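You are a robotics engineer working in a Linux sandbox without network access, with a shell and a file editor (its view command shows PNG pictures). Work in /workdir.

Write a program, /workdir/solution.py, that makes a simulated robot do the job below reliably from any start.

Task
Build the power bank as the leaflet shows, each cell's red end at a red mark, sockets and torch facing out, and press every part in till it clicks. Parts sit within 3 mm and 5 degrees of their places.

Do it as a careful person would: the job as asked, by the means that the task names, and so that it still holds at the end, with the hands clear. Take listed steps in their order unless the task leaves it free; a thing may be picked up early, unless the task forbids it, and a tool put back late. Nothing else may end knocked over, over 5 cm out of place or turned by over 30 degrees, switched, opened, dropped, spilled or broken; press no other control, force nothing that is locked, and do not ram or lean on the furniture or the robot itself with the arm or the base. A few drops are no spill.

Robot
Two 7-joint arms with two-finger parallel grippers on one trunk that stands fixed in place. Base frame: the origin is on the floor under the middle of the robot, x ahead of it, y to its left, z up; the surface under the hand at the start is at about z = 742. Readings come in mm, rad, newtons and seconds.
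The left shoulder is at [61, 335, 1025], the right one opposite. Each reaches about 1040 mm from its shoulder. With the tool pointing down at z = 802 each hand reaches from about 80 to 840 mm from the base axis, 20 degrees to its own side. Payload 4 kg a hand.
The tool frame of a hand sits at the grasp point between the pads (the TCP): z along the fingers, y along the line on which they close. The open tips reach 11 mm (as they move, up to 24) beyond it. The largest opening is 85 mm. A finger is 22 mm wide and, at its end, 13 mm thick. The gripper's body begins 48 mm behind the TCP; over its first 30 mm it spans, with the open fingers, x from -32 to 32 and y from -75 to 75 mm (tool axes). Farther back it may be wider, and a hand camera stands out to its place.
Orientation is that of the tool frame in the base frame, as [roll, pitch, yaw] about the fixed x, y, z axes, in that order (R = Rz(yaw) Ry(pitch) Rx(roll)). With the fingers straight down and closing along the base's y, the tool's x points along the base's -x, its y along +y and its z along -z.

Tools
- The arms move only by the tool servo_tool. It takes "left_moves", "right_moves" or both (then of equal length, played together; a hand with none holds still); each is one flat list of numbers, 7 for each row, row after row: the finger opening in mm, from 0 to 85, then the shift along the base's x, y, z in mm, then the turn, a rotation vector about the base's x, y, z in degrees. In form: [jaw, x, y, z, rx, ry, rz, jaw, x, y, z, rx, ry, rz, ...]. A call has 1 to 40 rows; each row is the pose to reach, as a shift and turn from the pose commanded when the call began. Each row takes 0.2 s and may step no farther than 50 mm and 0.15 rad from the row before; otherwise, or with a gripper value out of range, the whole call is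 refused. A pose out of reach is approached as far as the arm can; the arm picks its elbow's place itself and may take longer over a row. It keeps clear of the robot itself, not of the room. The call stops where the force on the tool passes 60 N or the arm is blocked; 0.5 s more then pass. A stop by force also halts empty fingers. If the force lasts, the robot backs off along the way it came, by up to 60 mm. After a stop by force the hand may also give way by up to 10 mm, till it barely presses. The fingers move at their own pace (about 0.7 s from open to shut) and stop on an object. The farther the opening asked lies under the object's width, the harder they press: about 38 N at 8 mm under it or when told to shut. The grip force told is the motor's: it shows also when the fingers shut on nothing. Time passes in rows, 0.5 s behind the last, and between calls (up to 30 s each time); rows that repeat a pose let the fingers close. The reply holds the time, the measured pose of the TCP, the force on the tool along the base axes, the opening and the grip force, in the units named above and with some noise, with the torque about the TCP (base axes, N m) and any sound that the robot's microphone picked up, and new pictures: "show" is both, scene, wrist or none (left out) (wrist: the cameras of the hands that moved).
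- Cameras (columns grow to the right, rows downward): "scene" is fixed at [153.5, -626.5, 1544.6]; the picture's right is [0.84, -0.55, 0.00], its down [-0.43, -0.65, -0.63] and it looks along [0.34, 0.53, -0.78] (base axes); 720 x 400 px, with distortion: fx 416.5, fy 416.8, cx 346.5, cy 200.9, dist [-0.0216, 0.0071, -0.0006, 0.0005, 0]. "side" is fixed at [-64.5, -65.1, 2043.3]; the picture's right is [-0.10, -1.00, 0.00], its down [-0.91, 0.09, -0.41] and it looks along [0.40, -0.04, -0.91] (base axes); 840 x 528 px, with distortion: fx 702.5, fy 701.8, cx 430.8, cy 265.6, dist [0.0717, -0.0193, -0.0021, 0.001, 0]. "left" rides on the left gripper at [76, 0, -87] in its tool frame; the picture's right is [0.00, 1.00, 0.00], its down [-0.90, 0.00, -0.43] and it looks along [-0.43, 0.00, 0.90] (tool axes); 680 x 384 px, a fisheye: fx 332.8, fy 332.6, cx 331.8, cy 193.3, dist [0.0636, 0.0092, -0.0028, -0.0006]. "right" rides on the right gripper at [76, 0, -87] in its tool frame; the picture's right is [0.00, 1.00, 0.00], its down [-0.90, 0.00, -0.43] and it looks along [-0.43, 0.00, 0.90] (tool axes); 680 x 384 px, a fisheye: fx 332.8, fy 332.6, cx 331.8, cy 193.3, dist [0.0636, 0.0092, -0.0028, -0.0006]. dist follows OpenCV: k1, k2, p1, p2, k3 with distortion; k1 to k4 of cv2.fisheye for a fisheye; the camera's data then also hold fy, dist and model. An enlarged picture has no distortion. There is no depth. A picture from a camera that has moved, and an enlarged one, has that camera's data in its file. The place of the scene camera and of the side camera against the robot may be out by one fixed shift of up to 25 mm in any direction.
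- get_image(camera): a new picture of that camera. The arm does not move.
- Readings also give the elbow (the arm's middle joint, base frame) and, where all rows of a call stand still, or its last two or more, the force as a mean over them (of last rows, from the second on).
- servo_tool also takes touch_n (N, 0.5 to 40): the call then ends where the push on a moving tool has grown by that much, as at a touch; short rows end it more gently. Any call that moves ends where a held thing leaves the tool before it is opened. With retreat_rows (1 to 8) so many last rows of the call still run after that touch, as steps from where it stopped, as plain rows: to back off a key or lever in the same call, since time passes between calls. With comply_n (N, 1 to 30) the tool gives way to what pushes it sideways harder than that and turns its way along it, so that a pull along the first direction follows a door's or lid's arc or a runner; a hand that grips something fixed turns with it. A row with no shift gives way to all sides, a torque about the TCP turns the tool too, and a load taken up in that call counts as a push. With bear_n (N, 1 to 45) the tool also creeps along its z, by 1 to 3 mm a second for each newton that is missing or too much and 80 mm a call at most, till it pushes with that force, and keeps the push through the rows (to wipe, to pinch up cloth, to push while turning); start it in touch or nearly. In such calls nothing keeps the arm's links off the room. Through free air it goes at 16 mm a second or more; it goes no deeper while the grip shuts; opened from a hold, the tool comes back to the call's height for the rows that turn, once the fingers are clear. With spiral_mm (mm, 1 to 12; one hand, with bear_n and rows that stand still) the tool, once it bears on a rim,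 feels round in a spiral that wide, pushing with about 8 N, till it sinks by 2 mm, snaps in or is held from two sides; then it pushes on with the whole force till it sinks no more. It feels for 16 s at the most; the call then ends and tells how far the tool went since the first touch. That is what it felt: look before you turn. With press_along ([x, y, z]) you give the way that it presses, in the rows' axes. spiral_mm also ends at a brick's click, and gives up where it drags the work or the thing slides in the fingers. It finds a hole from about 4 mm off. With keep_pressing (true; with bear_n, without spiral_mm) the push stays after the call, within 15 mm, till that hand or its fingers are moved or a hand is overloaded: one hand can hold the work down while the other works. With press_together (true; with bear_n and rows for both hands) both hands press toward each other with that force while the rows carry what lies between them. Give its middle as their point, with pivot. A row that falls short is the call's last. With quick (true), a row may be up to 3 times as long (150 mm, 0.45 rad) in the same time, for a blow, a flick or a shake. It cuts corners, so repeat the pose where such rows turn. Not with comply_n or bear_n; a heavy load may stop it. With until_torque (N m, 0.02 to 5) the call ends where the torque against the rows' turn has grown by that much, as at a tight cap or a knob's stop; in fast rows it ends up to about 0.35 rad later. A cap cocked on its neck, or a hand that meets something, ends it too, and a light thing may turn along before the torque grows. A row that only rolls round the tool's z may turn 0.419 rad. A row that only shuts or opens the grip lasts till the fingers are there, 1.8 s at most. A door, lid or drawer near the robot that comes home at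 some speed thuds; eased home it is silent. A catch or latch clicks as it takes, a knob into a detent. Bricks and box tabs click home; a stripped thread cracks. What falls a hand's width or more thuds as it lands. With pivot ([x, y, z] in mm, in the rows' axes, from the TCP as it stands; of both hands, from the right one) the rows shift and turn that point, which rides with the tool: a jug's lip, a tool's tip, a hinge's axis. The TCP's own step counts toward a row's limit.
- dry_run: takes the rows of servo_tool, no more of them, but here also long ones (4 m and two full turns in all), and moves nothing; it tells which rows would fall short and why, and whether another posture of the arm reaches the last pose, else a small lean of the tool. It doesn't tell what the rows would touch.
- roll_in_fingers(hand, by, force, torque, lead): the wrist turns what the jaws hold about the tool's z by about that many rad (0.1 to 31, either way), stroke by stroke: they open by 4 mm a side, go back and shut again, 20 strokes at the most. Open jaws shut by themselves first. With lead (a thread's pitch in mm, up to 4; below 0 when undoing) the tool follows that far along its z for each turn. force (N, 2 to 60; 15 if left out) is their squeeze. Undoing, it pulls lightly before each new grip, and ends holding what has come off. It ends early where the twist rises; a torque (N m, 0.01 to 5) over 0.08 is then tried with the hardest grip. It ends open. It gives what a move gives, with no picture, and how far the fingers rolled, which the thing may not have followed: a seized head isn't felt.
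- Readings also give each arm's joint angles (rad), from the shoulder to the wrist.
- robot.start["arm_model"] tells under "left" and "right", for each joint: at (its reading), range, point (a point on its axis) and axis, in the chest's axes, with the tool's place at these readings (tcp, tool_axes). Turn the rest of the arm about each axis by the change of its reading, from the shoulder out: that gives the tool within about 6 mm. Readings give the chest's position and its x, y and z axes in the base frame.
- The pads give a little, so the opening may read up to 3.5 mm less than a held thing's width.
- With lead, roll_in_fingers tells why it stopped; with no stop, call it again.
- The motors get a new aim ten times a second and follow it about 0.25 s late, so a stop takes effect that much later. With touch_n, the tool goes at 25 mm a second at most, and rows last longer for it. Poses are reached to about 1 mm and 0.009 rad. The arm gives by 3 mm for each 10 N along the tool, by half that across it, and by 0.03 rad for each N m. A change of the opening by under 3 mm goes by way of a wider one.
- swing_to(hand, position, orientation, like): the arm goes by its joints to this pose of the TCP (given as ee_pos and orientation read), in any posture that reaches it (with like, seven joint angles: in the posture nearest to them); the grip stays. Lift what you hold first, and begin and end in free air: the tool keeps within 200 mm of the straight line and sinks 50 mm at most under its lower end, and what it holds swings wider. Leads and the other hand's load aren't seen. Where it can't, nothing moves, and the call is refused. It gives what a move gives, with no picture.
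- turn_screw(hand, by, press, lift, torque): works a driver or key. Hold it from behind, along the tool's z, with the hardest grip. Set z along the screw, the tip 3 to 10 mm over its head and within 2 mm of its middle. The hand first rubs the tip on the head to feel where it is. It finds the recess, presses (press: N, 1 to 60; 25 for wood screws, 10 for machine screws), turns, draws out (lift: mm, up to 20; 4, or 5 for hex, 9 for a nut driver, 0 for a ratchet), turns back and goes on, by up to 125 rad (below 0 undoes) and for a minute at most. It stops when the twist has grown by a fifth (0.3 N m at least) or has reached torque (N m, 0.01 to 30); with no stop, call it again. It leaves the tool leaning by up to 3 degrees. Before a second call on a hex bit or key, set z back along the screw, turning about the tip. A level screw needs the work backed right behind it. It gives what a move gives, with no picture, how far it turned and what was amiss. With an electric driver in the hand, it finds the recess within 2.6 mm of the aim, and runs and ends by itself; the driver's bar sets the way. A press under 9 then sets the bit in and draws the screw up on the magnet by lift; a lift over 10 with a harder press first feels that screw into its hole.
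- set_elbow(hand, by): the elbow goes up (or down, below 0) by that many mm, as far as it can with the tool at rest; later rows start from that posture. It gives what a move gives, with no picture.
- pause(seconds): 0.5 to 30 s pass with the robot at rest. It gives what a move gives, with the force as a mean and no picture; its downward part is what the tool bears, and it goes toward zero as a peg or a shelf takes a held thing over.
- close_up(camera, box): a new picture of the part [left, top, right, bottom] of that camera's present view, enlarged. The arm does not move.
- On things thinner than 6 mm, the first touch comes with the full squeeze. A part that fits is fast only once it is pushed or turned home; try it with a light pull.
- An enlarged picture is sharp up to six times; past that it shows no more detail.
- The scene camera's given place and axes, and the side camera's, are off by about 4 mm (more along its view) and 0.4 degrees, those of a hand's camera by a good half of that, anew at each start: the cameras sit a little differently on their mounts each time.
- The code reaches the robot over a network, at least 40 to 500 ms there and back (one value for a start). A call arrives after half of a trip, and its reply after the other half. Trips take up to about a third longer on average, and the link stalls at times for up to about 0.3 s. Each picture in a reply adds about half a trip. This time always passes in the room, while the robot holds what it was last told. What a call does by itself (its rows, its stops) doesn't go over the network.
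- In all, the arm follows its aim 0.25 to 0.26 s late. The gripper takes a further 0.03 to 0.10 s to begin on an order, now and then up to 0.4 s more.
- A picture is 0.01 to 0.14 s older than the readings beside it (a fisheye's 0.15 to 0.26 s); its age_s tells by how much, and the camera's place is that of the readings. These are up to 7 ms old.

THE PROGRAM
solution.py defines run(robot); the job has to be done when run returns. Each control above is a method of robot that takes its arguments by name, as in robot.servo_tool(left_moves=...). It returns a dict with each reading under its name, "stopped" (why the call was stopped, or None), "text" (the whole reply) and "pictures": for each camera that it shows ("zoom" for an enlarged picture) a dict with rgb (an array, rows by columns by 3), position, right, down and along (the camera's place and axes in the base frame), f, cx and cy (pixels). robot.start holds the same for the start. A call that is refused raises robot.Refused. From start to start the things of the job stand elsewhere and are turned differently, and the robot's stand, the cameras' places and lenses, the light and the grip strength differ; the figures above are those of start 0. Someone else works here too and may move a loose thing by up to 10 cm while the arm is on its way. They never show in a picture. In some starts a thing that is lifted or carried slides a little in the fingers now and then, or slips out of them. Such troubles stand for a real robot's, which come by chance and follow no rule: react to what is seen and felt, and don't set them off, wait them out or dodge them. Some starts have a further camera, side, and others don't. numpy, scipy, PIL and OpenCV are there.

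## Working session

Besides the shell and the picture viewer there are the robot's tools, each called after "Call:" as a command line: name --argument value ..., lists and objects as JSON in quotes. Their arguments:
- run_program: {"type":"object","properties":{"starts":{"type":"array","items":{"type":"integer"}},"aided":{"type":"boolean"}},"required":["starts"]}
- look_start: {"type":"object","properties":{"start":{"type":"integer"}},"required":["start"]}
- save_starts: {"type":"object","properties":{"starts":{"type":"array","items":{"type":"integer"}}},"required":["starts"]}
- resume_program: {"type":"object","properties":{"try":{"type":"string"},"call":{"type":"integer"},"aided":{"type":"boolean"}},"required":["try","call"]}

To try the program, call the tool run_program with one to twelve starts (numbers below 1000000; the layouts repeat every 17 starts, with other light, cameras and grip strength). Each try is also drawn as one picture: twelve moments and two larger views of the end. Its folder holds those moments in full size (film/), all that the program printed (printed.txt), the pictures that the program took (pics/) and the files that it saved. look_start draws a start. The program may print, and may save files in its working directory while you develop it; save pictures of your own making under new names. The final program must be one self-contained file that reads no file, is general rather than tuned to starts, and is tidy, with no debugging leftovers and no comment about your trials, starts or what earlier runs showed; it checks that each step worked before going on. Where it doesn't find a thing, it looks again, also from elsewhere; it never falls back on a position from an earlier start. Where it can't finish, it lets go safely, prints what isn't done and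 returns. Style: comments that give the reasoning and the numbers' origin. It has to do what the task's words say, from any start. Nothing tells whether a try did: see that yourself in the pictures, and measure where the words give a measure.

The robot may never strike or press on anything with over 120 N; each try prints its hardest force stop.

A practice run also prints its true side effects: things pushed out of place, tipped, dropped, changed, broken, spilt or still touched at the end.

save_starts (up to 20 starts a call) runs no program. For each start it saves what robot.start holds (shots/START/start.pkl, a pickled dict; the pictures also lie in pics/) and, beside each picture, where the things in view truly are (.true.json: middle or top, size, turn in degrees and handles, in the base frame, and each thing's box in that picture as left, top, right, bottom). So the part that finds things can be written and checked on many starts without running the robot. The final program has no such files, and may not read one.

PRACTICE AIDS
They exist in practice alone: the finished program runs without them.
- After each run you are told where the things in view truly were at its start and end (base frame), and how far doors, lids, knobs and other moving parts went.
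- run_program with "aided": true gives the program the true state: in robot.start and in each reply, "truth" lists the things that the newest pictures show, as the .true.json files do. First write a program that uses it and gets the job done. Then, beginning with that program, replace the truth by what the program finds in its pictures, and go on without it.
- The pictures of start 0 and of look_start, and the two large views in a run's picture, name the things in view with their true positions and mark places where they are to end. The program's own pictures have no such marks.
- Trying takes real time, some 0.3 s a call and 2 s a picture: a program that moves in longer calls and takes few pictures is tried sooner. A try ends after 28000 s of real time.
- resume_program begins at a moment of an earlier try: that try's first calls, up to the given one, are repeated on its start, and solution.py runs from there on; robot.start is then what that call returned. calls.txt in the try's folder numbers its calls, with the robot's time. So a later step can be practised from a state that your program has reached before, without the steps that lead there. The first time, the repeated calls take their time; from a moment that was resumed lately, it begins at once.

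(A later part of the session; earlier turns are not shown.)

```bash
cd /workdir && cat src/80_job*
```

```text
# ---------------------------------------------------------------- the job
ATTEMPTS = 12  # for each part


class Job:
    def __init__(self, robot):
        self.arms = [Arm(robot, 'right'), Arm(robot, 'left')]
        self.arm = self.arms[0]  # the one at work; the other waits
        self.table = Table()
        self.mended = 0  # how many of the parts that sprang out have been seen to
        self.given_up = 0  # and how many of those did not click in again

    @property
    def fastened(self):
        """How many parts have clicked in and not sprung out again, or have been given up."""
        return self.given_up + sum(arm.snaps - arm.pops for arm in self.arms)

    def use(self, arm):
        if arm is not self.arm:
            self.arm.park()
            self.arm = arm

    def too_low(self, T):
        """By how much a tool pose is too low for travel. The empty hand keeps 35 mm
        of room; a load only 9 mm, as it should not fall far if it is lost."""
        arm = self.arm
        lowest = np.array([(x, y * (arm.jaw / 2 + 13), 24) for x in (-11, 11) for y in (-1, 1)])
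        if arm.load:
            ends = corners(SHAPES[arm.load[0]])
            lowest = np.vstack([lowest, *(apply(arm.load[1], ends * (share, 1, 1)) for share in (0, 0.5, 1))])
        points = apply(T, lowest)
        return max(0, (self.table.skyline(points) + (9 if arm.load else 35) - points[:, 2]).max())

    def travel(self, goal):
        """Goes to the goal over everything."""
        arm = self.arm
        over = [raised(T, self.too_low(T)) for T in (arm.aim, goal) if self.too_low(T) > 3]
        arm.go(*over, goal, intrusion=self.table.intrusion, too_low=self.too_low)
        arm.tidy()

    # ------------------------------------------------------------ looking

    def overviews(self, arm, x=450):
        """Moves the arm along its half of the table, from the middle outward.
        From 240 mm up the camera sees the table's whole depth."""
        self.use(arm)
        arm.jaw = 85
        for y in -arm.sign * np.array([40, 170, 300, 430]):
            y = min(y, self.table.left + 80)  # the wall is 300 mm beyond the mat
            self.travel(flat(x, y, self.table.level + 240, 90 * arm.sign) @ DOWN)
            yield

    def search(self):
        """Shows the hand cameras the whole table, three times and each time from elsewhere."""
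        arms = sorted(self.arms, key=lambda arm: arm is not self.arm)
        for sweep, x in enumerate((450, 390, 520)):
            for arm in arms:
                for _ in self.overviews(arm, x):
                    yield sweep

    def find_stack(self, depth=1):
        if not any(self.table.spot_stack(self.arm, depth) for _ in self.search()):
            raise Failure('the bottom shell is not to be seen')

    def find(self, kind):
        for sweep in self.search():
            self.table.scan(self.arm, fallen=kind if sweep else None)
            if self.table.of_kind(kind):
                return
        raise Failure(f'no {kind} is to be seen')

    def feel_level(self):
        """Measures the table's height by a light touch on the bottom shell's cross wall."""
        arm, table = self.arm, self.table
        spot = table.base @ pose((0, 0, CROSS_WALL + fingertip(0)))
        touch = min((spot @ flat(0, 0, 0, turn) @ DOWN for turn in (90, 270)), key=arm.strain)
        arm.jaw = 0
        self.travel(raised(touch, 25))
        felt = arm.feel(raised(touch, -15), force=2, pace=1.2)
        error = arm.tool[2, 3] - touch[2, 3]
        arm.go(raised(arm.aim, 40))
        if not felt:
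            raise Trouble('the bottom shell was not felt')
        table.level += error
        table.base = raised(table.base, error)

    def calibrate(self, arm):
        """A hand camera sits a few mm off its stated place. Close-ups of the bottom
        shell from all round, from two heights and from both sides tell by how much."""
        table, views = self.table, []
        self.use(arm)
        arm.jaw = 85
        centre = apply(table.base, (0, 0, 8))
        bearing = np.degrees(np.arctan2(*(centre - arm.shoulder)[1::-1]))
        for height, roll, aside in ((250, 90, 0), (190, 60, 55), (190, 130, -55), (190, 180, 0),
                                    (190, 230, 55), (190, 300, -55), (250, 270, 0)):
            view = flat(*centre, bearing + roll) @ DOWN @ pose((0.22 * height - 76, aside, 87 - height))
            self.travel(arm.eased(view, centre))
            picture = arm.look(apply(table.base, corners(table.stack)), margin=14)
            views.append((arm.tool, picture))
            table.base = arm.calibrate(table.stack, table.base, views)  # so each view starts from a better guess

    def prepare(self):
        """Calibrates both hands and takes stock of the table."""
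        for arm in self.arms:
            arm.wake()
        for arm in self.arms:
            for attempt in range(5):
                try:
                    if attempt or self.table.base is None:
                        self.table.level = LEVEL
                        self.find_stack(depth=4)
                        self.feel_level()
                    self.calibrate(arm)
                    break
                except Trouble as trouble:
                    print('Again, as', trouble)
            else:
                raise Failure(f'the {arm.side} camera could not be calibrated')
            for _ in self.overviews(arm):
                self.table.scan(arm)

    # ------------------------------------------------------------ picking

    def plan(self, things, arms, seat):
        """The plainest grasp that has room for the hand and is comfortable for an arm,
        both where the part lies and at its seat. Gives thing, arm and grasp."""
        table, least, choice = self.table, np.inf, None
        for thing in things:
            kind, points = thing.kind, table.obstacles(but=thing)
            points = points[norm(points - thing.pose[:3, 3], axis=1) < 70 + 1.5 * (points[:, 2] - table.level)]
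            # The table needs none of the 2 mm that the hand keeps from other things.
            floor = np.mgrid[-60:61:5, -60:61:5, :1].reshape(3, -1).T + (*thing.pose[:2, 3], table.level - 2)
            points = np.vstack([points, floor])
            for grasp in grasps_of(kind):
                if grasp.effort >= least:
                    break
                pick = thing.pose @ holding(kind, grasp)
                place = table.base @ pose(seat) @ holding(kind, grasp._replace(roll=0, skew=0))
                cost = grasp.effort + 0.2 * table.intrusion(pick) + max(0, tilt_of(pick @ DOWN) - 30)
                cost += place[:3, 0] @ (thing.pose - table.base)[:3, 3] > 0  # it would be carried across the stack
                cost += sum(5 + 3 * (grasp.turn == old.turn) + 3 * (abs(grasp.shift) == abs(old.shift))
                            for old in thing.tried if (grasp.turn - old.turn) % 180 == 0)
                depth = overlap(pick, opening_for(kind, grasp), points) if cost < least else 0
                cost += 2 * depth + 15 * max(0, depth - 1.5)
                for arm in arms if cost < least else ():
                    strain = arm.strain(pick) + 0.2 * arm.strain(backed(pick, 70)) + 2 * (arm is not self.arm)
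                    strain += 0 if grasp.interim or kind == 'button' else arm.strain(place)
                    if cost + strain < least:
                        least, choice = cost + strain, (thing, arm, grasp)
        return choice

    def pick(self, kind, seat):
        """Takes up a part of that kind. Gives the grasp."""
        table = self.table
        if not table.of_kind(kind):
            self.find(kind)
        in_the_way = [thing for thing in table.of_kind(kind) if table.beside(thing.surface).min() == 0]
        thing, arm, grasp = self.plan(in_the_way or table.of_kind(kind), self.arms, seat)
        self.use(arm)

        # The first look is from right above, and takes in the neighbours too.
        arm.jaw = max(opening_for(kind, grasp), 60)
        view = backed(arm.plumb(thing.pose @ holding(kind, grasp)), 90)
        view = min((view @ pose((-back, 0, 0)) for back in (50, 25, 0)), key=arm.strain)
        self.travel(arm.eased(view, thing.pose[:3, 3]))
        first = arm.look(thing.surface, margin=25)
        table.measure(thing, first)
        for other in table.loose:
            if other is not thing and other.near(thing):
                T, match = table.fit_part(other.kind, [other.pose], first, askew=False)
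                other.pose = T if match > MATCH else other.pose

        # The second is from just short of the grasp.
        thing, arm, grasp = self.plan([thing], [arm], seat)
        thing.tried.append(grasp)
        hold = holding(kind, grasp)
        arm.jaw = opening_for(kind, grasp)
        self.travel(backed(thing.pose @ hold, 75))
        if arm.feel(backed(thing.pose @ hold, 28), force=5, pace=5):
            raise Trouble(f'the hand met something above the {kind}')
        arm.settle(arm.aim, within=1.2)
        table.measure(thing, arm.look(thing.surface), first)

        goal = thing.pose @ hold
        arm.settle(backed(goal, 28), within=1)
        arm.feel(goal, force=4, pace=3)
        if apply(inverse(goal), arm.tool[:3, 3])[2] < -2.5:
            raise Trouble(f'the fingers met something beside the {kind}')
        arm.grip(0)
        if not -3 < arm.read('opening') - width_of(kind, grasp.turn) < 1.5:
            arm.grip(opening_for(kind, grasp))
            raise Trouble(f'the fingers did not close on the {kind}')

        # The pads centre and square the part; the rest is as it lay.
        shift = apply(inverse(arm.tool), thing.pose[:3, 3]) - inverse(hold)[:3, 3]
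        load = upright(kind, pose(shift * (1, 0, 1)) @ inverse(holding(kind, grasp._replace(skew=0))), (0, 0, -1))
        arm.load, arm.width = (kind, load), float(arm.read('opening'))
        table.loose.remove(thing)
        arm.go(backed(arm.aim, 12 + 2 * abs(grasp.lean)))
        return grasp

    def set_aside(self):
        """Lays the load down on the free mat nearby."""
        arm, table = self.arm, self.table
        kind, load = arm.load
        goals = [(cost, T @ inverse(load)) for cost, T in table.free_spots(kind, arm.tool @ load)]
        goal = cheapest((cost + 5 * (arm.strain(T) + table.intrusion(T)), T) for cost, T in goals)
        self.ferry(raised(goal, 32))
        arm.feel(raised(goal, -8), force=3, pace=2.5)
        table.loose.append(Thing(kind, upright(kind, arm.tool @ load)))
        self.let_go()

    def let_go(self):
        arm = self.arm
        arm.load = None
        arm.grip(min(arm.width + 7, 85))
        arm.go(backed(arm.aim, 25))

    # ------------------------------------------------------------ placing

    def check_load(self):
        """Measures how the part lies in the fingers now."""
        arm = self.arm
        kind, load = arm.load
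        solids = SHAPES[kind]
        picture = arm.look(apply(arm.tool @ load, corners(solids)))
        # The pads leave it free to slide along them and to pivot between them.
        axes = abs(load[:3, :3].T)
        spread = np.r_[axes @ (3, 0.5, 2), axes @ (0.3, 4, 1)]
        # Its top mirrors the hand now, so only its edges count.
        T, match = fit_edges(solids, arm.tool @ load, [picture], spread, NEAR)
        if match < 0.6:
            slides = [pose((x, 0, z)) @ turned((0, 0, 20), (0, pivot, 0))
                      for x, z, pivot in ((-5, 0, 0), (5, 0, 0), (0, 4, 0), (0, 0, -12), (0, 0, 12))]
            slid = best(fit_edges(solids, arm.tool @ slide @ load, [picture], spread, NEAR) for slide in slides)
            if slid[1] > match + 0.2:
                T, match = slid
        if match < 0.3:
            raise Trouble(f'the {kind} has moved in the fingers')
        arm.load = kind, upright(kind, inverse(arm.tool) @ T, (0, 0, -1), load[:3, 0])

    def check_stack(self):
        if not self.table.track_stack(self.arm):
            raise Trouble('the power bank is not where it was, or does not look right')

    def check_both(self):
        self.check_stack()
        self.check_load()

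    def seatings(self, seat):
        """The tool poses that put the load on its seat."""
        kind, load = self.arm.load
        turns = range(0, 360, 30) if kind == 'button' else [0]
        return [self.table.base @ flat(*seat, turn) @ inverse(load) for turn in turns]

    def seated(self, seat):
        arm = self.arm
        return min(self.seatings(seat), key=lambda T: arm.strain(T) + 0.002 * arm.turn_to(T))

    def ferry(self, goal):
        """Travels with the load, as far as can be over the free mat."""
        arm, options = self.arm, []
        here, there = arm.unfold(arm.aim), arm.unfold(goal)
        for cost, point in self.table.detours(arm.load[0], here[:2], there[:2]):
            legs = norm(point - here[:2]), norm(point - there[:2])
            via = arm.fold(np.r_[point, (here + (there - here) * legs[0] / (sum(legs) + 1))[2:]])
            via = raised(via, self.too_low(via))
            stops = [via] if sum(legs) > norm((there - here)[:2]) + 8 else []  # not one on the straight way
            options.append((cost + 10 * len(stops) + 10 * (arm.strain(via) + self.table.intrusion(via)), stops))
        for stop in cheapest(options) + [goal]:
            self.travel(stop)

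    def carry(self, seat):
        """Brings the load beside the power bank, where it does not hide it, and measures both."""
        arm, table = self.arm, self.table
        aside, risk, views = STACK[1] + table.apron + arm.width / 2 + 15, table.risk(arm.load[0]), []
        # The camera sees best what lies about 40 mm along the tool's x.
        for goal, offset in itertools.product(self.seatings(seat), ((40, aside, 0), (40, -aside, 0), (aside, 0, 0))):
            view = pose(table.base[:3, 3] - arm.plumb(goal)[:3, :3] @ offset - goal[:3, 3]) @ goal
            view = arm.eased(raised(view, self.too_low(view)), view[:3, 3])
            view = raised(view, self.too_low(view))
            way = 0.1 * norm((view - arm.aim)[:3, 3]) + 0.02 * arm.turn_to(view)
            views.append((way + view[2, 3] + 15 * risk[table.index(view[:3, 3])]
                          + arm.strain(view) + arm.strain(goal) + table.intrusion(view), view))
        self.ferry(cheapest(views))
        self.check_both()

    def press(self, goal, forces):
        """Pushes toward the goal, harder each time, till something is heard. True if that is a click."""
        arm, before = self.arm, self.fastened
        sounds = arm.snaps + arm.pops
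        for force in forces:
            arm.feel(raised(goal, -4 - force / 2), force, pace=0.8)
            if arm.snaps + arm.pops > sounds:
                break
        return self.fastened > before

    def guide_in(self, kind, goal):
        """Lines a held part up just above its seat and presses it in. True if it clicks."""
        before = self.fastened
        self.arm.feel(raised(goal, 5), force=3, pace=1.5)
        self.arm.settle(raised(goal, 5), within=0.5)
        return self.fastened > before or self.press(goal, HANDLING[kind].forces)

    def place(self, seat):
        """Sets the load on its seat. Large parts are pressed in while they are held;
        the fingers would hinder or drag the others, which are let go just above."""
        arm, kind = self.arm, self.arm.load[0]
        self.travel(raised(self.seated(seat), 22))
        if kind not in DECKS:
            self.check_both()  # seen side by side, the camera's errors cancel
        goal = self.seated(seat)
        over = raised(goal, 16 if kind == 'cell' else 9)
        if arm.feel(over, force=5, pace=4):
            raise Trouble(f'something is in the way of the {kind}')
        arm.settle(over, within=0.7)
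        if kind in DECKS or kind == 'board':
            if not self.guide_in(kind, goal) and arm.tool[2, 3] > goal[2, 3] + 1.5:
                raise Trouble(f'the {kind} does not go in')
        elif kind == 'cell':
            arm.feel(goal, force=3, pace=1.5)
        else:
            arm.feel(raised(goal, 2), force=2, pace=1.2)
            arm.settle(raised(goal, 2), within=0.35)
        self.let_go()

    def press_home(self, kind, seat):
        """Presses on a part with shut fingers. Gives how far above its seat it ends."""
        arm, how = self.arm, HANDLING[kind]
        spot = self.table.base @ pose(np.add(seat, (how.at, 0, how.top + fingertip(0))))
        goal = min((spot @ flat(0, 0, 0, how.turn + turn) @ DOWN for turn in (0, 180)),
                   key=lambda T: arm.strain(T) + 0.1 * arm.turn_to(T))
        goal = arm.eased(goal, apply(goal, (0, 0, fingertip(0))))
        arm.jaw = 0
        over = raised(goal, 14)
        self.travel(over)
        arm.settle(over, within=1)
        self.press(goal, how.forces)
        left = arm.tool[2, 3] - goal[2, 3]
        arm.go(raised(arm.aim, 12))
        return left

    def reseat(self, kind, seat):
        """A deck that has sprung out does not click in again by a push from above.
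        It does once it is gripped, or else lifted a little and pushed home."""
        table, before = self.table, self.fastened
        grasps = [grasp for grasp in grasps_of(kind) if not grasp.interim and not grasp.shift and grasp.gap == 6]
        options = itertools.product(self.arms, grasps)
        arm, grasp = cheapest((arm.strain(table.base @ pose(seat) @ holding(kind, grasp)) + grasp.effort
                               + 2 * (arm is not self.arm), (arm, grasp)) for arm, grasp in options)
        self.use(arm)
        arm.jaw = opening = opening_for(kind, grasp)
        self.travel(raised(table.base @ pose(seat) @ holding(kind, grasp), 110))
        self.check_stack()
        goal = table.base @ pose(seat) @ holding(kind, grasp)
        over = backed(goal, table.height - seat[2] + 10)
        arm.go(over)
        if arm.feel(goal, force=4, pace=3):
            raise Trouble(f'the fingers met something beside the {kind}')
        arm.settle(goal, within=0.6)
        try:
            arm.grip(0)
            if self.fastened <= before:
                arm.go(raised(goal, 15))
                self.guide_in(kind, goal)
        finally:
            arm.grip(opening)  # the power bank must not go along with the hand
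        arm.go(over)

    def mend(self, parts):
        """Makes these parts fast again if one was heard to spring out. The sound does not
        tell which: first come the decks from below, then the parts that lie open on them."""
        pops = sum(arm.pops for arm in self.arms)
        if pops > self.mended:
            on_top = list(itertools.takewhile(lambda part: part[0] not in DECKS, parts[::-1]))
            for kind, seat in [part for part in parts if part[0] in DECKS] + on_top:
                if self.fastened < len(parts):
                    (self.reseat if kind in DECKS else self.press_home)(kind, seat)
            self.mended = pops

    def secure(self, kind, seat):
        """Presses a part in till it clicks, and looks whether the power bank is right with it.
        It gets three rounds: at first it may only slide home, and mending may spring something else."""
        table, mended, left = self.table, self.mended, 0
        for _ in range(3):
            if self.fastened <= len(table.built) and abs(left) < 2:
                left = self.press_home(kind, seat)
            self.mend(table.built + [(kind, seat)])
        if self.fastened <= len(table.built):
            # Only if something sprang out can the missing click be that of another part.
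            if self.mended == mended or not -2 < left < 0.5:
                if left > -2:  # it was felt there, so it is taken out and set anew
                    table.loose.append(Thing(kind, raised(table.base @ pose(seat), left)))
                raise Trouble(f'the {kind} has not clicked in')
            self.given_up += len(table.built) + 1 - self.fastened
        table.add_to_stack(kind, seat)
        arm = self.arm
        arm.jaw = 60
        view = raised(arm.aim @ pose((-20, 0, 0)), 60)
        arm.go(arm.eased(view, view[:3, 3]))
        self.check_stack()

    # ------------------------------------------------------------ the whole

    def recover(self, kind):
        """After trouble: empties the hand and takes stock again, from above the
        place of the trouble and then, if need be, from two sides of the power bank."""
        arm, table = self.arm, self.table
        place = arm.aim[:2, 3]
        if arm.load:
            self.set_aside()
        arm.go(backed(arm.aim, 25))
        arm.go(raised(arm.aim, self.too_low(arm.aim)))
        arm.jaw, seen = 85, False
        for roll in (arm.unfold(arm.aim)[5], 90, 270):
            view = arm.fold([*place, table.level + 190, 0, 0, np.clip(roll, 50, 310)])
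            self.travel(arm.eased(view, view[:3, 3]))
            seen = table.track_stack(arm) or table.spot_stack(arm) or seen
            table.scan(arm, fallen=kind)
            if seen and not table.missing(kind):
                return
            place = (place + 2 * table.base[:2, 3]) / 3
        if not seen and not table.missing(kind):  # else the part may lie on it
            self.find_stack()

    def install(self, attempt):
        """Puts the next part in."""
        table = self.table
        kind, seat = table.todo[0]
        self.mend(table.built)
        if kind == 'cell' and attempt % 2:
            # A cell that has come to lie in a free bay cannot be gripped, but it can be pressed in.
            for thing, (_, bay) in itertools.product(table.of_kind(kind), table.todo):
                if bay[2] == seat[2] and table.in_bay(thing, bay):
                    table.loose.remove(thing)
                    return self.secure(kind, bay)
        if kind in FITTINGS and attempt and table.missing(kind) and self.press_home(kind, seat) > -2:
            # It has fallen onto its seat, where it passes for the print under it.
            return self.secure(kind, seat)
        if self.pick(kind, seat).interim:
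            return self.set_aside()
        self.carry(seat)
        self.place(seat)
        self.secure(kind, seat)

    def build(self):
        """Works through the leaflet. A step that goes wrong is begun anew after a fresh look."""
        table, upset = self.table, False
        while table.todo:
            kind, count = table.todo[0][0], len(table.todo)
            for attempt in range(ATTEMPTS):
                try:
                    if upset:
                        self.recover(kind)
                    upset = False
                    self.install(attempt)
                except Trouble as trouble:
                    print('Again, as', trouble)
                    upset = True
                if len(table.todo) < count:
                    break
            else:
                raise Failure(f'the {kind} could not be put in')

    def withdraw(self):
        """Leaves the hands empty and clear of the table."""
        for _ in range(3):
            try:
                if self.arm.load:
                    self.set_aside()
                return self.arm.park()
            except Trouble as trouble:
                print('Again, as', trouble)


def run(robot):
    job = Job(robot)
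    try:
        job.prepare()
        job.build()
        print(f'All parts are in, but {job.given_up} did not stay fast.' if job.given_up
              else 'The power bank is built.')
    except (Trouble, Failure) as cause:
        print(f'Stopped, as {cause}. Not put in:', ', '.join(kind for kind, _ in job.table.todo))
    finally:
        job.withdraw()
```

```bash
cd /workdir && cat src/60_table.py src/70_grasps.py
```

```text
# ---------------------------------------------------------------- the table
# The leaflet's steps: each part with its seat in the bottom shell's frame.
BAYS = [(x, y) for x in (-35.5, 35.5) for y in (-11, 11)]
STEPS = ([('cell', (x, y, 2.7)) for x, y in BAYS] + [('grey deck', (0, 0, 12))]
         + [('cell', (x, y, 24.8)) for x, y in BAYS]
         + [('white deck', (0, 0, 34)), ('board', (0, 0, 48)), ('socket block', (-59, 0, 48)),
            ('torch', (60, 0, 48)), ('display', (18, 0, 53)), ('top shell', (0, 0, 48)),
            ('button', (-30, 0, 64))])
DECKS = ('grey deck', 'white deck', 'top shell')
FITTINGS = ('board', 'socket block', 'torch', 'display')
# Large parts come first in a search: the white deck bears pictures of small ones.
KINDS = sorted(dict(STEPS), key=lambda kind: -np.prod(bounds(SHAPES[kind])[1][:2]))
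LEVEL = 742.0  # about the mat's top, as the task states it
STACK = np.array([74, 26])  # half the power bank's length and width
CROSS_WALL = 17  # height of the wall across the bottom shell's middle
CLUTTER = 28  # height of the highest loose part, the grey deck
MATCH = 0.42  # a part in its place matches by about 0.9, one that is 10 mm off by under 0.4


class Thing:
    """A loose part."""

    def __init__(self, kind, T):
        self.kind, self.pose = kind, T
        self.tried = []  # the grasps that did not work on it

    @property
    def body(self):
        return SHAPES[self.kind], self.pose

    @property
    def surface(self):
        return apply(self.pose, surface_of(self.kind))

    def near(self, other):
        """Whether it may be in the way of fingers at the other."""
        return norm(self.surface[::7, None] - other.surface[::7], axis=-1).min() < 25


@functools.cache
def surface_of(kind):
    points, colours = top_view(SHAPES[kind], 1.5)
    return points[colours != 'none']


def upright(kind, T, up=(0, 0, 1), ahead=(1, 0, 0)):
    """Of the poses in which a round part looks the same, the one with its z
    nearest to up (a cell) or its x nearest to ahead (the button)."""
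    if kind == 'cell':
        y, z = np.dot(up, T[:3, 1:3])
        return T @ turned((0, 0, bounds(SHAPES[kind])[1][2] / 2), (np.degrees(np.arctan2(-y, z)), 0, 0))
    if kind == 'button':
        x, y = np.dot(ahead, T[:3, :2])
        return T @ flat(0, 0, 0, np.degrees(np.arctan2(y, x)))
    return T


def freedom(kind, askew):
    """How far a lying part may be from a guess: flat on the table (a cell also
    on the tray's ribs), or askew on other things."""
    if askew:
        return 8, 8, 8, 0.01 if kind == 'cell' else 10, 10, 12
    return (6, 6, 4, 0.01, 5, 10) if kind == 'cell' else (6, 6, 1.2, 0.7, 0.7, 10)


class Table:
    """What is known of the table: its height, the mat, the loose parts and the
    power bank as far as it is built."""

    def __init__(self):
        self.level = LEVEL
        self.x, self.y = np.meshgrid(np.arange(150, 800, 4.0), np.arange(-600, 600, 4.0))
        self.mat = np.zeros(self.x.shape, bool)
        self.back = self.left = 800.0  # x of the mat's far edge, y of its left one
        self.loose = []
        self.built, self.todo = [], list(STEPS)
        self.stack, self.base = SHAPES['bottom shell'], None  # the power bank's shape and pose

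    def of_kind(self, kind):
        return [thing for thing in self.loose if thing.kind == kind]

    def missing(self, kind):
        return sum(k == kind for k, _ in self.todo) > len(self.of_kind(kind))

    def add_to_stack(self, kind, seat):
        """Notes that a part is in. Under a deck only the outer walls still show."""
        part = [(colour, low + seat, high + seat, rod) for colour, low, high, rod in SHAPES[kind]]
        self.stack = part + [(colour, low, high, rod) for colour, low, high, rod in self.stack
                             if kind not in DECKS or max(high[1], -low[1]) > 25 or high[2] > seat[2] + 12]
        self.todo.remove((kind, seat))
        self.built.append((kind, seat))

    def in_bay(self, cell, seat):
        """Whether a loose cell lies in that bay, the right way round."""
        off = inverse(self.base @ pose(seat)) @ cell.pose
        return norm(off[:3, 3] * (1, 1, 0.5)) < 3.5 and abs(yaw_of(off)) < 5

    # ------------------------------------------------------------ room

    @property
    def height(self):
        return bounds(self.stack)[1][2]

    def beside(self, points):
        """How far the points are from the power bank, seen from above."""
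        return norm(np.maximum(abs(apply(inverse(self.base), points)[..., :2]) - STACK, 0), axis=-1)

    def obstacles(self, but=None):
        """Points on the tops of all things but one, and on the power bank's walls."""
        points, colours = top_view(self.stack, 3)
        tops = points[colours != 'none']
        walls = tops[(abs(tops[:, :2]) > STACK - 4).any(1)]
        return np.vstack([apply(self.base, np.vstack([tops, *(walls * (1, 1, k / 6) for k in range(1, 6))]))]
                         + [thing.surface for thing in self.loose if thing is not but])

    @property
    def apron(self):
        """How far from the power bank the way up to its top begins."""
        return 11 + 0.4 * max(0, self.height - CLUTTER)

    def skyline(self, points):
        """The height above which those points are clear of everything."""
        if self.base is None:
            return self.level + CLUTTER
        return self.level + np.interp(self.beside(points), (10, self.apron), (max(self.height, CLUTTER), CLUTTER))

    def intrusion(self, T):
        """By how many mm the hand may reach into the leaflet, which stands
        just behind the mat and leans back by 30 degrees."""
        hand = apply(T, [(x, side * y, z) for side in (-1, 1) for x, y, z in
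                         ((102, 25, -80), (32, 75, -48), (-32, 75, -48), (12, 40, 20), (-12, 40, 20))])
        return max(0, (hand[:, 0] - self.back - 0.55 * (hand[:, 2] - self.level)).max())

    def taken(self):
        """A map of where the known things are."""
        taken = self.beside(np.dstack([self.x, self.y, 0 * self.x])) == 0
        taken[self.index(self.obstacles())] = True
        return taken

    def index(self, points):
        """Where the points are on the maps."""
        return tuple(np.clip(np.rint((points[..., i] - grid[0, 0]) / 4).astype(int), 0, grid.shape[1 - i] - 1)
                     for i, grid in ((1, self.y), (0, self.x)))

    def risk(self, kind):
        """A map of how bad it is to lose that part there: 0 over the flat mat, 1 over
        an edge, where it would tumble or roll off, and more by the table's front edge."""
        # The mat's map has holes where parts were; of these, only the ribbed tray of the cells stays.
        free = cv2.morphologyEx(self.mat.astype(np.uint8), cv2.MORPH_CLOSE, np.ones((17, 17))) & ~self.taken()
        room = 4 * cv2.distanceTransform(free.astype(np.uint8), cv2.DIST_L2, 3)
        brink = np.maximum(0, self.x[self.mat].min() + 80 - self.x) / 50
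        return np.exp(-(room / (bounds(SHAPES[kind])[1][0] + 10)) ** 2) + brink ** 2

    def detours(self, kind, start, goal):
        """(cost, point) of the best places to pass on the way from start to goal.
        A millimetre over other things costs as much as eight over the free mat."""
        risk, shares = self.risk(kind), np.linspace(0, 1, 40)[:, None, None]
        points = np.dstack([self.x, self.y])[::5, ::5].reshape(-1, 2)
        cost = sum(norm(points - end, axis=1) * (1 + 7 * risk[self.index(end + shares * (points - end))].mean(0))
                   for end in (start, goal))
        return [(cost[i], points[i]) for i in np.argsort(cost)[:60]]

    def crowding(self, kind, yaw):
        """A map of how little room on the free mat that part would have, with the fingers beside it."""
        taken = ~self.mat | self.taken() | (self.beside(np.dstack([self.x, self.y, 0 * self.x])) < 20)
        u, v = np.meshgrid(*[np.arange(-112, 113, 4)] * 2)
        outside = abs(apply(flat(0, 0, 0, -yaw), np.dstack([u, v, 0 * u]))) - bounds(SHAPES[kind])[1]
        outside = outside[..., :2].max(-1)
        return cv2.filter2D(taken.astype(np.float32), -1, (outside < 24) + 5.0 * (outside < 6))

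    def free_spots(self, kind, T):
        """(cost, pose) of places near that pose where a part can be laid down."""
        spots = []
        for turn in range(-60, 61, 30):
            yaw = yaw_of(T) + turn
            cost = np.hypot(self.x - T[0, 3], self.y - T[1, 3]) + abs(turn) / 2 + 10 * self.crowding(kind, yaw)
            cost, x, y = (a[::4, ::4].ravel() for a in (cost, self.x, self.y))
            spots += [(cost[i], flat(x[i], y[i], self.level, yaw)) for i in np.argsort(cost)[:20]]
        return spots

    # ------------------------------------------------------------ seeing

    def bodies(self, near, but=None):
        """The known things within 150 mm of a pose."""
        known = [(self.stack, self.base)] + [thing.body for thing in self.loose if thing is not but]
        return [(solids, T) for solids, T in known if norm((T - near)[:2, 3]) < 150]

    def may_lean(self, kind, T, but):
        """Whether a part at that pose touches something that could tilt it."""
        if kind == 'cell':  # the ribs of the cells' tray are on no map
            return True
        points = apply(T, surface_of(kind))[::7, None, :2]
        return norm(points - self.obstacles(but)[::3, :2], axis=-1).min() < 5

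    def fit_part(self, kind, guesses, picture, askew, but=None, fitter=fit):
        """Fits a lying part to a picture, first as it is guessed and, if that
        is poor and it may be askew, from tilted guesses. Gives pose and match."""
        solids = SHAPES[kind]
        T, match = best(fitter(solids, guess, [picture], freedom(kind, False)) for guess in guesses)
        # A tilt also explains away one unclear edge, so it needs a reason.
        if askew and (match < MATCH or match < 0.75 and self.may_lean(kind, T, but)):
            tilts = [(0, 0, 0), (0, 18, 0), (0, -18, 0)] + [(18, 0, 0), (-18, 0, 0)] * (kind != 'cell')
            other = best(fitter(solids, guess @ turned(surface_of(kind).mean(0), tilt), [picture], freedom(kind, True),
                                around=self.bodies(guess, but)) for guess in guesses for tilt in tilts)
            if other[1] > match + 0.1:
                T, match = other
        return self.resting(kind, T, picture.eye), match

    def resting(self, kind, T, eye):
        """The pose moved along the line of sight, if need be, out of the
        table, whose bare top is 2 mm under the mat's."""
        T = upright(kind, T)
        sight = eye - T[:3, 3]
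        return pose(sight / sight[2] * max(0, self.level - 2.5 - T[2, 3])) @ T

    def measure(self, thing, picture, earlier=None):
        """Fits a thing's pose to a picture; an earlier one from elsewhere gives
        its height. A thing that is not there any more is forgotten."""
        fitter = fit_edges if earlier else fit  # from close by, its top mirrors the hand
        T, match = self.fit_part(thing.kind, [thing.pose], picture, askew=True, but=thing, fitter=fitter)
        if match < MATCH:
            self.loose.remove(thing)
            raise Trouble(f'the {thing.kind} is not where it was')
        if earlier:
            askew = T[2, 3] > self.level + 3 or tilt_of(T) > 4
            T = fit(SHAPES[thing.kind], T, [picture, earlier], freedom(thing.kind, askew), NEAR,
                    around=self.bodies(T, but=thing) if askew else ())[0]
        thing.pose = self.resting(thing.kind, T, picture.eye)

    def measure_stack(self, arm, guesses, spread, least=MATCH):
        """Fits the power bank's pose to a close-up. False if it is near none of the guesses."""
        picture = arm.look(np.vstack([apply(guess, corners(self.stack)) for guess in guesses]), margin=12)
        T, match = best(fit(self.stack, guess, [picture], spread) for guess in guesses)
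        if match > least:
            self.base = flat(*T[:2, 3], self.level, yaw_of(T))
        return match > least

    def track_stack(self, arm):
        return self.measure_stack(arm, [self.base], (6, 6, 0.3, 0.05, 0.05, 5))

    def survey(self, arm):
        """The hand camera's whole view, and the area of the table that it shows well."""
        picture = arm.look()
        mat = (seen_from_above(picture, 'mat', self.x, self.y, self.level)[0] > 0.5).astype(np.uint8)
        self.mat |= cv2.morphologyEx(mat, cv2.MORPH_OPEN, np.ones((9, 9))) > 0  # not the leaflet's red prints
        if self.mat.any():
            self.back, self.left = self.x[self.mat].max(), self.y[self.mat].max()
        x, y, half = picture.eye - (0, 0, self.level)
        return picture, (max(x - half, 170), max(y - half, -560), min(x + half, self.back + 70), min(y + half, 560))

    def spot_stack(self, arm, depth=1):
        """Looks for the power bank in all that the hand camera sees. depth: how unsure the
        level is. The match must be good, as the top shell has the same outline and colour."""
        picture, area = self.survey(arm)
        return any(self.measure_stack(arm, lookalikes(self.stack, guess), (6, 6, depth, 0.1, 0.1, 10), least=0.62)
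                   for _, guess in candidates(self.stack, picture, self.level, area, least=0.3)[:3]
                   if picture.shows(self.stack, guess))

    def novelty(self, picture, kind, T):
        """0..1: how much better a part there explains the picture than the known things alone."""
        others = [thing.pose for thing in self.of_kind(kind)]
        others += [self.base @ pose(seat) for other, seat in self.built if other == kind]
        if any(norm((other - T)[:3, 3]) < 9 for other in others):
            return 0
        known, points = self.bodies(T), apply(T, surface_of(kind))
        return picture.agreement([(SHAPES[kind], T)] + known, points) - picture.agreement(known, points)

    def add_parts(self, arm, kind, picture, area, askew):
        """Adds missing parts of a kind from a survey picture; each is tested on a close-up."""
        solids, misses = SHAPES[kind], 0
        heights = np.arange(0, max(self.height, CLUTTER), 10) if askew else [0]
        guesses = [(score * max(self.novelty(picture, kind, T), 0) ** 0.5, T) for height in heights
                   for score, T in candidates(solids, picture, self.level + height, area, 0.25 if askew else 0.5)
                   if picture.shows(solids, T)]
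        for score, guess in sorted(guesses, key=lambda guess: -guess[0]):
            if not self.missing(kind) or misses == 2 + 2 * askew:
                break
            if self.novelty(picture, kind, guess) > 0.15:
                alike = lookalikes(solids, guess)
                close = arm.look(np.vstack([apply(T, corners(solids)) for T in alike]), margin=14)
                T, match = self.fit_part(kind, alike, close, askew)
                if match > MATCH and self.novelty(close, kind, T) > 0.15:
                    self.loose.append(Thing(kind, T))
                else:
                    misses += 1

    def scan(self, arm, fallen=None):
        """Brings the list of loose parts up to date with what the hand camera
        sees. A part of the fallen kind is also looked for on top of other things."""
        picture, area = self.survey(arm)
        for thing in list(self.loose):
            if ((area[:2] < thing.pose[:2, 3]).all() and (thing.pose[:2, 3] < area[2:]).all()
                    and picture.shows(*thing.body, around=[(self.stack, self.base)])
                    and picture.likeness(*thing.body) < 0.25):
                self.loose.remove(thing)
        for kind in KINDS:
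            if self.missing(kind):
                self.add_parts(arm, kind, picture, area, askew=kind == fallen)


# ---------------------------------------------------------------- handling
# at:     x of the spot where it is gripped and pressed; the board's is its coil.
# half:   half the size of what is gripped, along x and y.
# tips:   how high the fingertips come on its side. They pass a cell's equator
#         and stay above the white deck's 3 mm brackets.
# top:    height of the spot on which shut fingers press it home.
# turn:   0 if the fingers close along the part's y, 90 if along its x.
# forces: tried one after the other till it clicks, in N. They rise slowly for
#         the parts at the ends, where about 11 N lever the decks out again.
Handling = collections.namedtuple('Handling', 'at half tips top turn forces')
HANDLING = {
    'cell': Handling(0, (32.5, 9.15), 5, 18.3, 0, (9, 15, 19, 24)),
    'grey deck': Handling(0, (74, 25.5), 8, 27, 0, (9, 15, 22)),
    'white deck': Handling(0, (73.5, 25.4), 4, 14, 0, (9, 15, 22)),
    'board': Handling(-16, (7.8, 7.8), 3.5, 11, 0, (7, 11, 16)),
    'socket block': Handling(0, (8.9, 14.9), 4.5, 11, 90, (4, 5, 6.5, 9)),
    'torch': Handling(0, (8, 11.9), 4.5, 12, 90, (4, 5, 6.5, 9)),
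    'display': Handling(0, (15.9, 10.4), 3, 10, 0, (4, 7, 11)),
    'top shell': Handling(-10, (74, 25.5), 5, 16, 0, (9, 15, 22)),
    'button': Handling(0, (7.25, 7.25), 2.5, 8, 0, (11, 16, 22)),
}

# How a part is gripped. turn: of the closing line, from the part's y. shift: along
# the pads. gap: to each open finger. lean: about the closing line. roll: about a
# cell's axis. skew: a turn of the open hand, which the part follows as it closes.
# interim: it only gets the part out of a tight spot; it is put down and gripped anew.
Grasp = collections.namedtuple('Grasp', 'effort turn shift gap lean roll skew interim')


@functools.cache
def grasps_of(kind):
    """All ways to grip a part, the plainest first."""
    how, grasps = HANDLING[kind], []
    for turn in range(0, 360, 30 if kind == 'button' else 180 if kind in DECKS else 90):
        length = how.half[1 if turn % 180 else 0]
        shifts = np.linspace(-1, 1, 7 if length > 30 else 5) * min(0.75 * length, 36)
        rolls = (0, -8, 8, -15, 15) if kind == 'cell' and not turn % 180 else (0,)
        skews = (0, -15, 15, -30, 30) if kind in FITTINGS else (0,)
        for shift, gap, lean, roll, skew in itertools.product(
                shifts, (6, 3), (0, -5, 5, -10, 10, -16, 16, -25, 25, -35, 35), rolls, skews):
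            interim = (turn % 180 != how.turn and kind != 'button') or abs(lean) > 16 or abs(shift) > 0.5 * length
            effort = (6 * abs(shift) / length + 0.4 * (6 - gap) + 0.3 * np.hypot(lean, roll)
                      + 0.6 * abs(skew) + 15 * interim)
            grasps.append(Grasp(effort, turn, shift, gap, lean, roll, skew, interim))
    return sorted(grasps)


def width_of(kind, turn):
    """The part's extent along a closing line."""
    across = abs(np.sin(np.radians(turn))), abs(np.cos(np.radians(turn)))
    return 2 * (HANDLING[kind].half[0] if kind == 'button' else np.dot(across, HANDLING[kind].half))


def opening_for(kind, grasp):
    return min(width_of(kind, grasp.turn + grasp.skew) + 2 * grasp.gap, 85)


def holding(kind, grasp):
    """The tool's pose in the part's frame."""
    how = HANDLING[kind]
    tips = how.tips + 9 * abs(np.sin(np.radians(grasp.lean)))  # a leaning pad dips a corner
    hold = flat(how.at, 0, tips, grasp.turn + grasp.skew) @ DOWN @ pose((grasp.shift, 0, 0), (0, grasp.lean, 0))
    return turned((0, 0, how.top / 2), (grasp.roll, 0, 0)) @ backed(hold, fingertip(width_of(kind, grasp.turn)))


def overlap(tool, opening, points):
    """How deep the points reach into the room that the hand needs on its way
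    in, with 2 mm to spare: for pads, three links, body and camera."""
    x, y, z = apply(inverse(tool), points).T
    tip, jaw = fingertip(opening - 8), opening / 2
    return 2 + max(np.minimum(np.minimum(long - abs(x - middle), wide - abs(y)), end - z).max(initial=-2)
                   for middle, long, wide, end in ((0, 11, jaw + 13, tip), (0, 15, jaw + 19, tip - 14),
                                                   (0, 20, jaw + 27, tip - 34), (0, 20, 70, -36),
                                                   (0, 32, 75, -48), (67, 35, 25, -72)))
```

```bash
cd /workdir && cat src/10_geo.py src/20_shapes.py src/40_search.py
```

```text
"""Builds the power bank in the order of its leaflet.

Each part is known by a small model of coloured boxes and cylinders. The hand
cameras find these models on the table and then measure them by their edges,
to a few tenths of a millimetre. One arm works at a time: it grips a part,
measures it in the fingers beside the power bank, sets it on its seat and
presses it in. The microphone keeps count of the clicks. Whatever goes wrong
raises Trouble, and the step is begun anew from a fresh look.
"""
import collections
import functools
import itertools

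import cv2
import numpy as np
from scipy.spatial.transform import Rotation

# ---------------------------------------------------------------- poses
# Poses are 4 x 4 matrices; lengths are in mm and angles in degrees.


def pose(shift=(0, 0, 0), turn=(0, 0, 0)):
    """A shift with a turn that is given as a rotation vector."""
    T = np.eye(4)
    T[:3, :3] = Rotation.from_rotvec(np.array(turn, float), degrees=True).as_matrix()
    T[:3, 3] = shift
    return T


def flat(x, y, z, yaw=0):
    return pose((x, y, z), (0, 0, yaw))


def turned(centre, turn):
    """A turn about a point."""
    return pose(centre, turn) @ pose(np.negative(centre))


def raised(T, height):
    return pose((0, 0, height)) @ T


def apply(T, points):
    return np.asarray(points, float) @ T[:3, :3].T + T[:3, 3]


def turn_of(T):
    return Rotation.from_matrix(T[:3, :3]).as_rotvec(degrees=True)


def yaw_of(T):
    return np.degrees(np.arctan2(T[1, 0], T[0, 0]))


def tilt_of(T):
    return np.degrees(np.arccos(min(T[2, 2], 1)))


def wrap(angle):
    return (angle + 180) % 360 - 180


def unit(v):
    return v / (np.linalg.norm(v, axis=-1, keepdims=True) + 1e-12)


def cheapest(options):
    """Of (cost, option) pairs, the option that costs least."""
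    return min(options, key=lambda pair: pair[0])[1]


def best(results):
    """Of (pose, match) pairs, the one that matches best."""
    return max(results, key=lambda pair: pair[1])


inverse = np.linalg.inv
norm = np.linalg.norm
DOWN = pose(turn=(0, 180, 0))  # the tool with its fingers straight down


# ---------------------------------------------------------------- shapes
# A shape is a list of solids. Its frame has the origin in the middle of its
# underside and x toward the torch end of the finished power bank. The sizes
# were measured on close-ups of the parts.


def box(colour, x, y, z, rod=None):
    """One solid; a lone number n means -n..n. With rod = 0 or 2, it is the
    cylinder along that axis which fills the box."""
    low, high = np.array([(-v, v) if np.isscalar(v) else v for v in (x, y, z)], float).T
    return [(colour, low, high, rod)]


def decal(colour, x, y, z, layer=1):
    """A print on a level face; a higher layer lies on a lower one."""
    return box(colour, x, y, (z, z + 0.02 * layer))


def mirrored(solids, axis):
    flip = np.where(np.arange(3) == axis, -1, 1)
    return solids + [(c, np.minimum(lo * flip, hi * flip), np.maximum(lo * flip, hi * flip), rod)
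                     for c, lo, hi, rod in solids]


MARKS = -12.6, 58.5  # x of the red marks in a cell tray


def cell_tray(colour, floor):
    """Four bays, each with a white cross on a red mark at its +x end."""
    half = box(colour, 74, (22, 25.5), (0, floor + 9.7))
    for x in MARKS:
        half += decal('mark', (x - 9.1, x + 9.1), (3, 19.2), floor)
        half += decal('white', (x - 4.5, x + 4.6), (9.7, 12.5), floor, 2)
        half += decal('white', (x - 1.3, x + 1.45), (6.15, 16.05), floor, 2)
        half += decal('any', (x - 51.5, x - 42), (9.5, 12.5), floor)
    walls = (box(colour, (70.5, 74), 25.5, (0, floor + 9.5))
             + box(colour, (68, 70.6), 22, (floor, floor + 15))
             + box('any', (67.4, 68), 17, (floor + 2, floor + 13.5)))
    return (box(colour, 74, 25.5, (0, floor)) + mirrored(half, 1) + mirrored(walls, 0)
            + box(colour, 2.2, 21, (floor, floor + 15)) + box('any', 2.7, 17, (floor + 2, floor + 13.5))
            + box(colour, 68, 1.3, (floor, floor + 5)))


SHAPES = {
    'bottom shell': cell_tray('blue', 2),
    'grey deck': cell_tray('grey', 12),
    'cell': (box('green', (-31.8, 20.45), 9.15, (0, 18.3), rod=0)
             + box('red', (20.45, 31.8), 9.15, (0, 18.3), rod=0)
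             + box('none', (-31.85, -31.8), 6.9, (2.25, 16.05), rod=0)),  # a cap that mirrors the room
    'white deck': (box('white', 73.5, 25.4, (0, 14))
                   + decal('green', 36.7, 16.8, 14)
                   + decal('dark', (-23.5, -8), 7.8, 14, 2) + decal('dark', (5.9, 29.6), 6.8, 14, 2)
                   + decal('dark', (-67.1, -50.3), 14.3, 14) + decal('yellow', (52.2, 67.1), 11.3, 14)
                   + mirrored(mirrored(box('white', (64, 71), (19.5, 22.8), (14, 18)), 0), 1)),
    'board': (box('green', 38, 18, (0, 1.9))
              + box('dark', (-23.8, -8.2), 7.7, (1.9, 11)) + box('dark', (6.1, 29.9), 6.9, (1.9, 5))
              + box('dark', (-35.2, -29.1), (4, 13.1), (1.9, 2.8))
              + box('dark', (-35.2, -28.1), (-12, -4.9), (1.9, 2.8))),
    'socket block': (box('black', 8.9, 14.9, (0, 11))
                     + mirrored(decal('metal', (-8.9, 1.1), (1, 13.8), 11), 1)
                     + box('any', (-9.1, -8.9), 14, (1.5, 10.9))),
    'torch': (box('yellow', 7.95, 11.9, (0, 12)) + decal('plain', (5.1, 7.2), 11.1, 12)
              + box('any', (7.95, 8.8), 10.5, (1, 11))),
    'display': (box('metal', 15.9, 10.4, (0, 10)) + decal('dark', 15, (-5.6, 9.5), 10)
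                + decal('cyan', 15, (-9.5, -5.6), 10) + decal('any', 9.3, (-4.4, 8.2), 10, 2)),
    'top shell': (mirrored(box('blue', 73.9, (23, 25.5), (0, 16)) + box('blue', 73.9, (11.5, 25.5), (14, 16)), 1)
                  + box('blue', (-73.9, 1), 25.5, (14, 16)) + box('blue', (35, 73.9), 25.5, (14, 16))
                  + box('metal', (-33.2, -26.8), 3.2, (16, 20), rod=2)),
    'button': box('orange', 7.25, 7.25, (0, 8), rod=2),
}


def bounds(solids):
    return np.min([s[1] for s in solids], 0), np.max([s[2] for s in solids], 0)


def corners(solids):
    return np.array(list(itertools.product(*zip(*bounds(solids)))))


def cast(bodies, eye, points):
    """Follows the rays from the eye through the points. A body is (solids,
    pose). Gives how far each ray gets and the colour that it meets."""
    rays = unit(points - eye)
    depth = np.full(len(rays), np.inf)
    colours = np.full(len(rays), 'none', dtype='U8')
    for solids, T in bodies:
        start, way = apply(inverse(T), eye), rays @ T[:3, :3] + 1e-9
        for colour, low, high, rod in solids:
            a, b = (low - start) / way, (high - start) / way
            near, far = np.minimum(a, b).max(1), np.maximum(a, b).min(1)
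            if rod is not None:
                across = [i for i in range(3) if i != rod]
                o, d = (start - (low + high) / 2)[across], way[:, across]
                dd, od = (d * d).sum(1), d @ o
                gap = od ** 2 - dd * (o @ o - (high[1] - low[1]) ** 2 / 4)
                root = np.sqrt(np.maximum(gap, 0))
                near = np.maximum(near, (-od - root) / dd)
                far = np.where(gap > 0, np.minimum(far, (-od + root) / dd), -1)
            hit = (near <= far) & (near > 0) & (near < depth)
            depth[hit], colours[hit] = near[hit], colour
    return depth, colours


def outline(solids, eye, pitch):
    """Points on every edge and silhouette line of the solids, seen from the
    eye (in their own frame), with the direction of the line at each."""
    points, ways = [], []

    def line(a, b):
        count = int(norm(b - a) / pitch + 0.5)
        t = (np.arange(count)[:, None] + 0.5) / max(count, 1)
        points.append(a + (b - a) * t)
        ways.append(np.tile(unit(b - a), (count, 1)))

    for _, low, high, rod in solids:
        if rod is None:
            ends = np.array(list(itertools.product(*zip(low, high))))
            for i, bit in itertools.product(range(8), (1, 2, 4)):
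                if not i & bit and (i & 1 or high[2] - low[2] > 0.1):  # a decal has one outline
                    line(ends[i], ends[i | bit])
            continue
        middle, radius, axis = (low + high) / 2, (high[1] - low[1]) / 2, np.eye(3)[rod]
        half = axis * (high - low) / 2
        to_eye = (eye - middle) * (1 - axis)
        u, v = unit(to_eye), np.cross(axis, unit(to_eye))
        t = np.arange(0, 2 * np.pi, pitch / radius)[:, None]
        graze = np.arccos(min(radius / norm(to_eye), 1))
        for side in (-1, 1):
            points.append(middle + side * half + radius * (u * np.cos(t) + v * np.sin(t)))
            ways.append(v * np.cos(t) - u * np.sin(t))
            rim = middle + radius * (u * np.cos(graze) + side * v * np.sin(graze))
            line(rim - half, rim + half)
    return np.vstack(points), np.vstack(ways)


def top_view(solids, pitch, rim=0):
    """A grid of points on a shape as seen from above, and their colours."""
    low, high = bounds(solids)
    x, y = np.meshgrid(*(np.arange(low[i] - rim + 0.1, high[i] + rim, pitch) for i in (0, 1)))
    far = 1e5
    depth, colours = cast([(solids, np.eye(4))], np.array([0, 0, far]), np.c_[x.flat, y.flat, np.zeros(x.size)])
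    z = np.where(np.isfinite(depth), far - depth, high[2] / 2)
    return np.dstack([x, y, z.reshape(x.shape)]), colours.reshape(x.shape)


def fingertip(opening):
    """How far the tips reach beyond the TCP; measured by touching the table."""
    return np.interp(opening, (18, 30, 40, 51, 65, 75, 85), (24.1, 23.7, 22.4, 20.8, 17.6, 14.6, 10.9))


def gripper(opening):
    """Pads, finger links and body in the tool frame, a little oversize."""
    y, z = opening / 2, fingertip(opening)
    return mirrored(box('hand', 11.5, (y, y + 8), (z - 38, z))
                    + box('hand', 14.5, (y + 1, y + 19), (z - 45, z - 14))
                    + box('hand', 20, (y, y + 27), (-60, z - 34))
                    + box('hand', 20, (0.6 * y, y + 38), (-70, -38))
                    + box('hand', 24, (0, 45), (-150, -52)), 1)


# ---------------------------------------------------------------- search
GRID = 2.0  # mm; about two pixels of a hand camera at survey height


def template(solids):
    """(colour, weight, sample points) for each colour that a shape shows from
    above, and points just outside each of its four sides."""
    high = bounds(solids)[1]
    pitch = 1 if high[0] > 30 else 0.5
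    points, colours = top_view(solids, pitch, rim=8)
    groups = []
    for colour in np.unique(colours):
        inward = pitch * cv2.distanceTransform((colours == colour).astype(np.uint8), cv2.DIST_L2, 3)
        chosen = points[(inward > 2.5) & (inward < 6.5) if colour == 'none' else inward > 1.4]
        chosen = np.random.default_rng(0).permutation(chosen)
        if colour == 'none':
            sides = [chosen[sign * chosen[:, i] > high[i]][:24] for i in (0, 1) for sign in (-1, 1)]
        elif colour != 'any' and len(chosen) * pitch ** 2 > 30:  # smaller patches blur away
            groups.append((str(colour), len(chosen) ** 0.5, chosen[:60]))
    # The main colour comes first: the largest one that the bare table does not share.
    groups.sort(key=lambda group: (group[0] in ('white', 'metal'), -group[1]))
    total = sum(weight for _, weight, _ in groups)
    return [(colour, weight / total, points) for colour, weight, points in groups], sides


def seen_from_above(picture, colour, x, y, z):
    """A colour map laid on a level grid, and where on it the view is free."""
    pixels = picture.project(np.dstack([x, y, np.full_like(x, z)]))
    shown = picture.read(picture.clear, pixels) * picture.inside(pixels)
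    return picture.read(colour, pixels) * shown, shown


def candidates(solids, picture, level, area, least=0.5):
    """Where in the area (x0, y0, x1, y1) the picture looks like that shape
    lying on a surface at that level. Gives (score 0..1, pose), the best first."""
    groups, sides = template(solids)
    size, height = bounds(solids)[1][:2], bounds(solids)[1][2]
    rim = int((norm(size) + 12) / GRID)
    x, y = np.meshgrid(*(np.arange(area[i] - rim * GRID, area[i + 2] + rim * GRID, GRID) for i in (0, 1)))
    layers = []
    for colour, _, points in groups:
        layer, shown = seen_from_above(picture, colour, x, y, level + points[:, 2].mean())
        layers.append(layer + 0.2 * (1 - shown))

    # Seen at a slant, a shape ends at its foot on the near side and at its top on the far one.
    beyond = np.minimum(*(seen_from_above(picture, groups[0][0], x, y, level + z)[0] for z in (0, height)))

    # Whatever its turn, a shape needs its colours within its reach: a cheap first sieve.
    keep = np.zeros(x.shape, bool)
    keep[rim:-rim, rim:-rim] = True
    for (_, _, points), layer in zip(groups[:2], layers):
        span = 2 * int(np.percentile(norm(points[:, :2], axis=1), 25) / GRID) + 1
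        keep &= cv2.dilate(cv2.blur(layer, (2, 2)), np.ones((span, span))) > 0.3
    spots = np.flatnonzero(keep)

    def mean(layer, points, yaw):
        steps = np.rint(apply(flat(0, 0, 0, yaw), points)[:, :2] / GRID).astype(int)
        return layer.ravel()[spots[:, None] + steps @ (1, x.shape[1])].mean(1)

    scores, yaws = np.zeros((2, len(spots)))
    for yaw in range(0, 360, 4 if size[0] > 50 else 10):
        # A part ends where its shape does: its main colour goes on at no side.
        score = 1 - 0.6 * np.max([mean(beyond, side, yaw) for side in sides], 0)
        for (_, weight, points), layer in zip(groups, layers):
            score *= (0.02 + mean(layer, points, yaw)) ** weight
        yaws[score > scores] = yaw
        scores = np.maximum(scores, score)

    found, places = [], np.c_[x.ravel()[spots], y.ravel()[spots], 0 * scores]
    while len(found) < 12 and scores.max(initial=0) > least:
        i = scores.argmax()
        found.append((float(scores[i]), flat(*places[i, :2], level, yaws[i])))
        scores[(abs(apply(inverse(found[-1][1]), places)[:, :2]) < 3 * least * size).all(1)] = 0
    return found


def lookalikes(solids, T):
    """A candidate pose and those that a rough view takes for it: turned end for end
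    about its middle, about a cell tray's inner marks or, as the bare table
    passes for metal, about the socket block's black bar."""
    others = {'mark': MARKS[0], 'grey': MARKS[0], 'black': 5}
    pivots = sorted({0} | {others.get(solid[0], 0) for solid in solids})
    return [T] + [T @ turned((x, 0, 0), (0, 0, 180)) for x in pivots]
```

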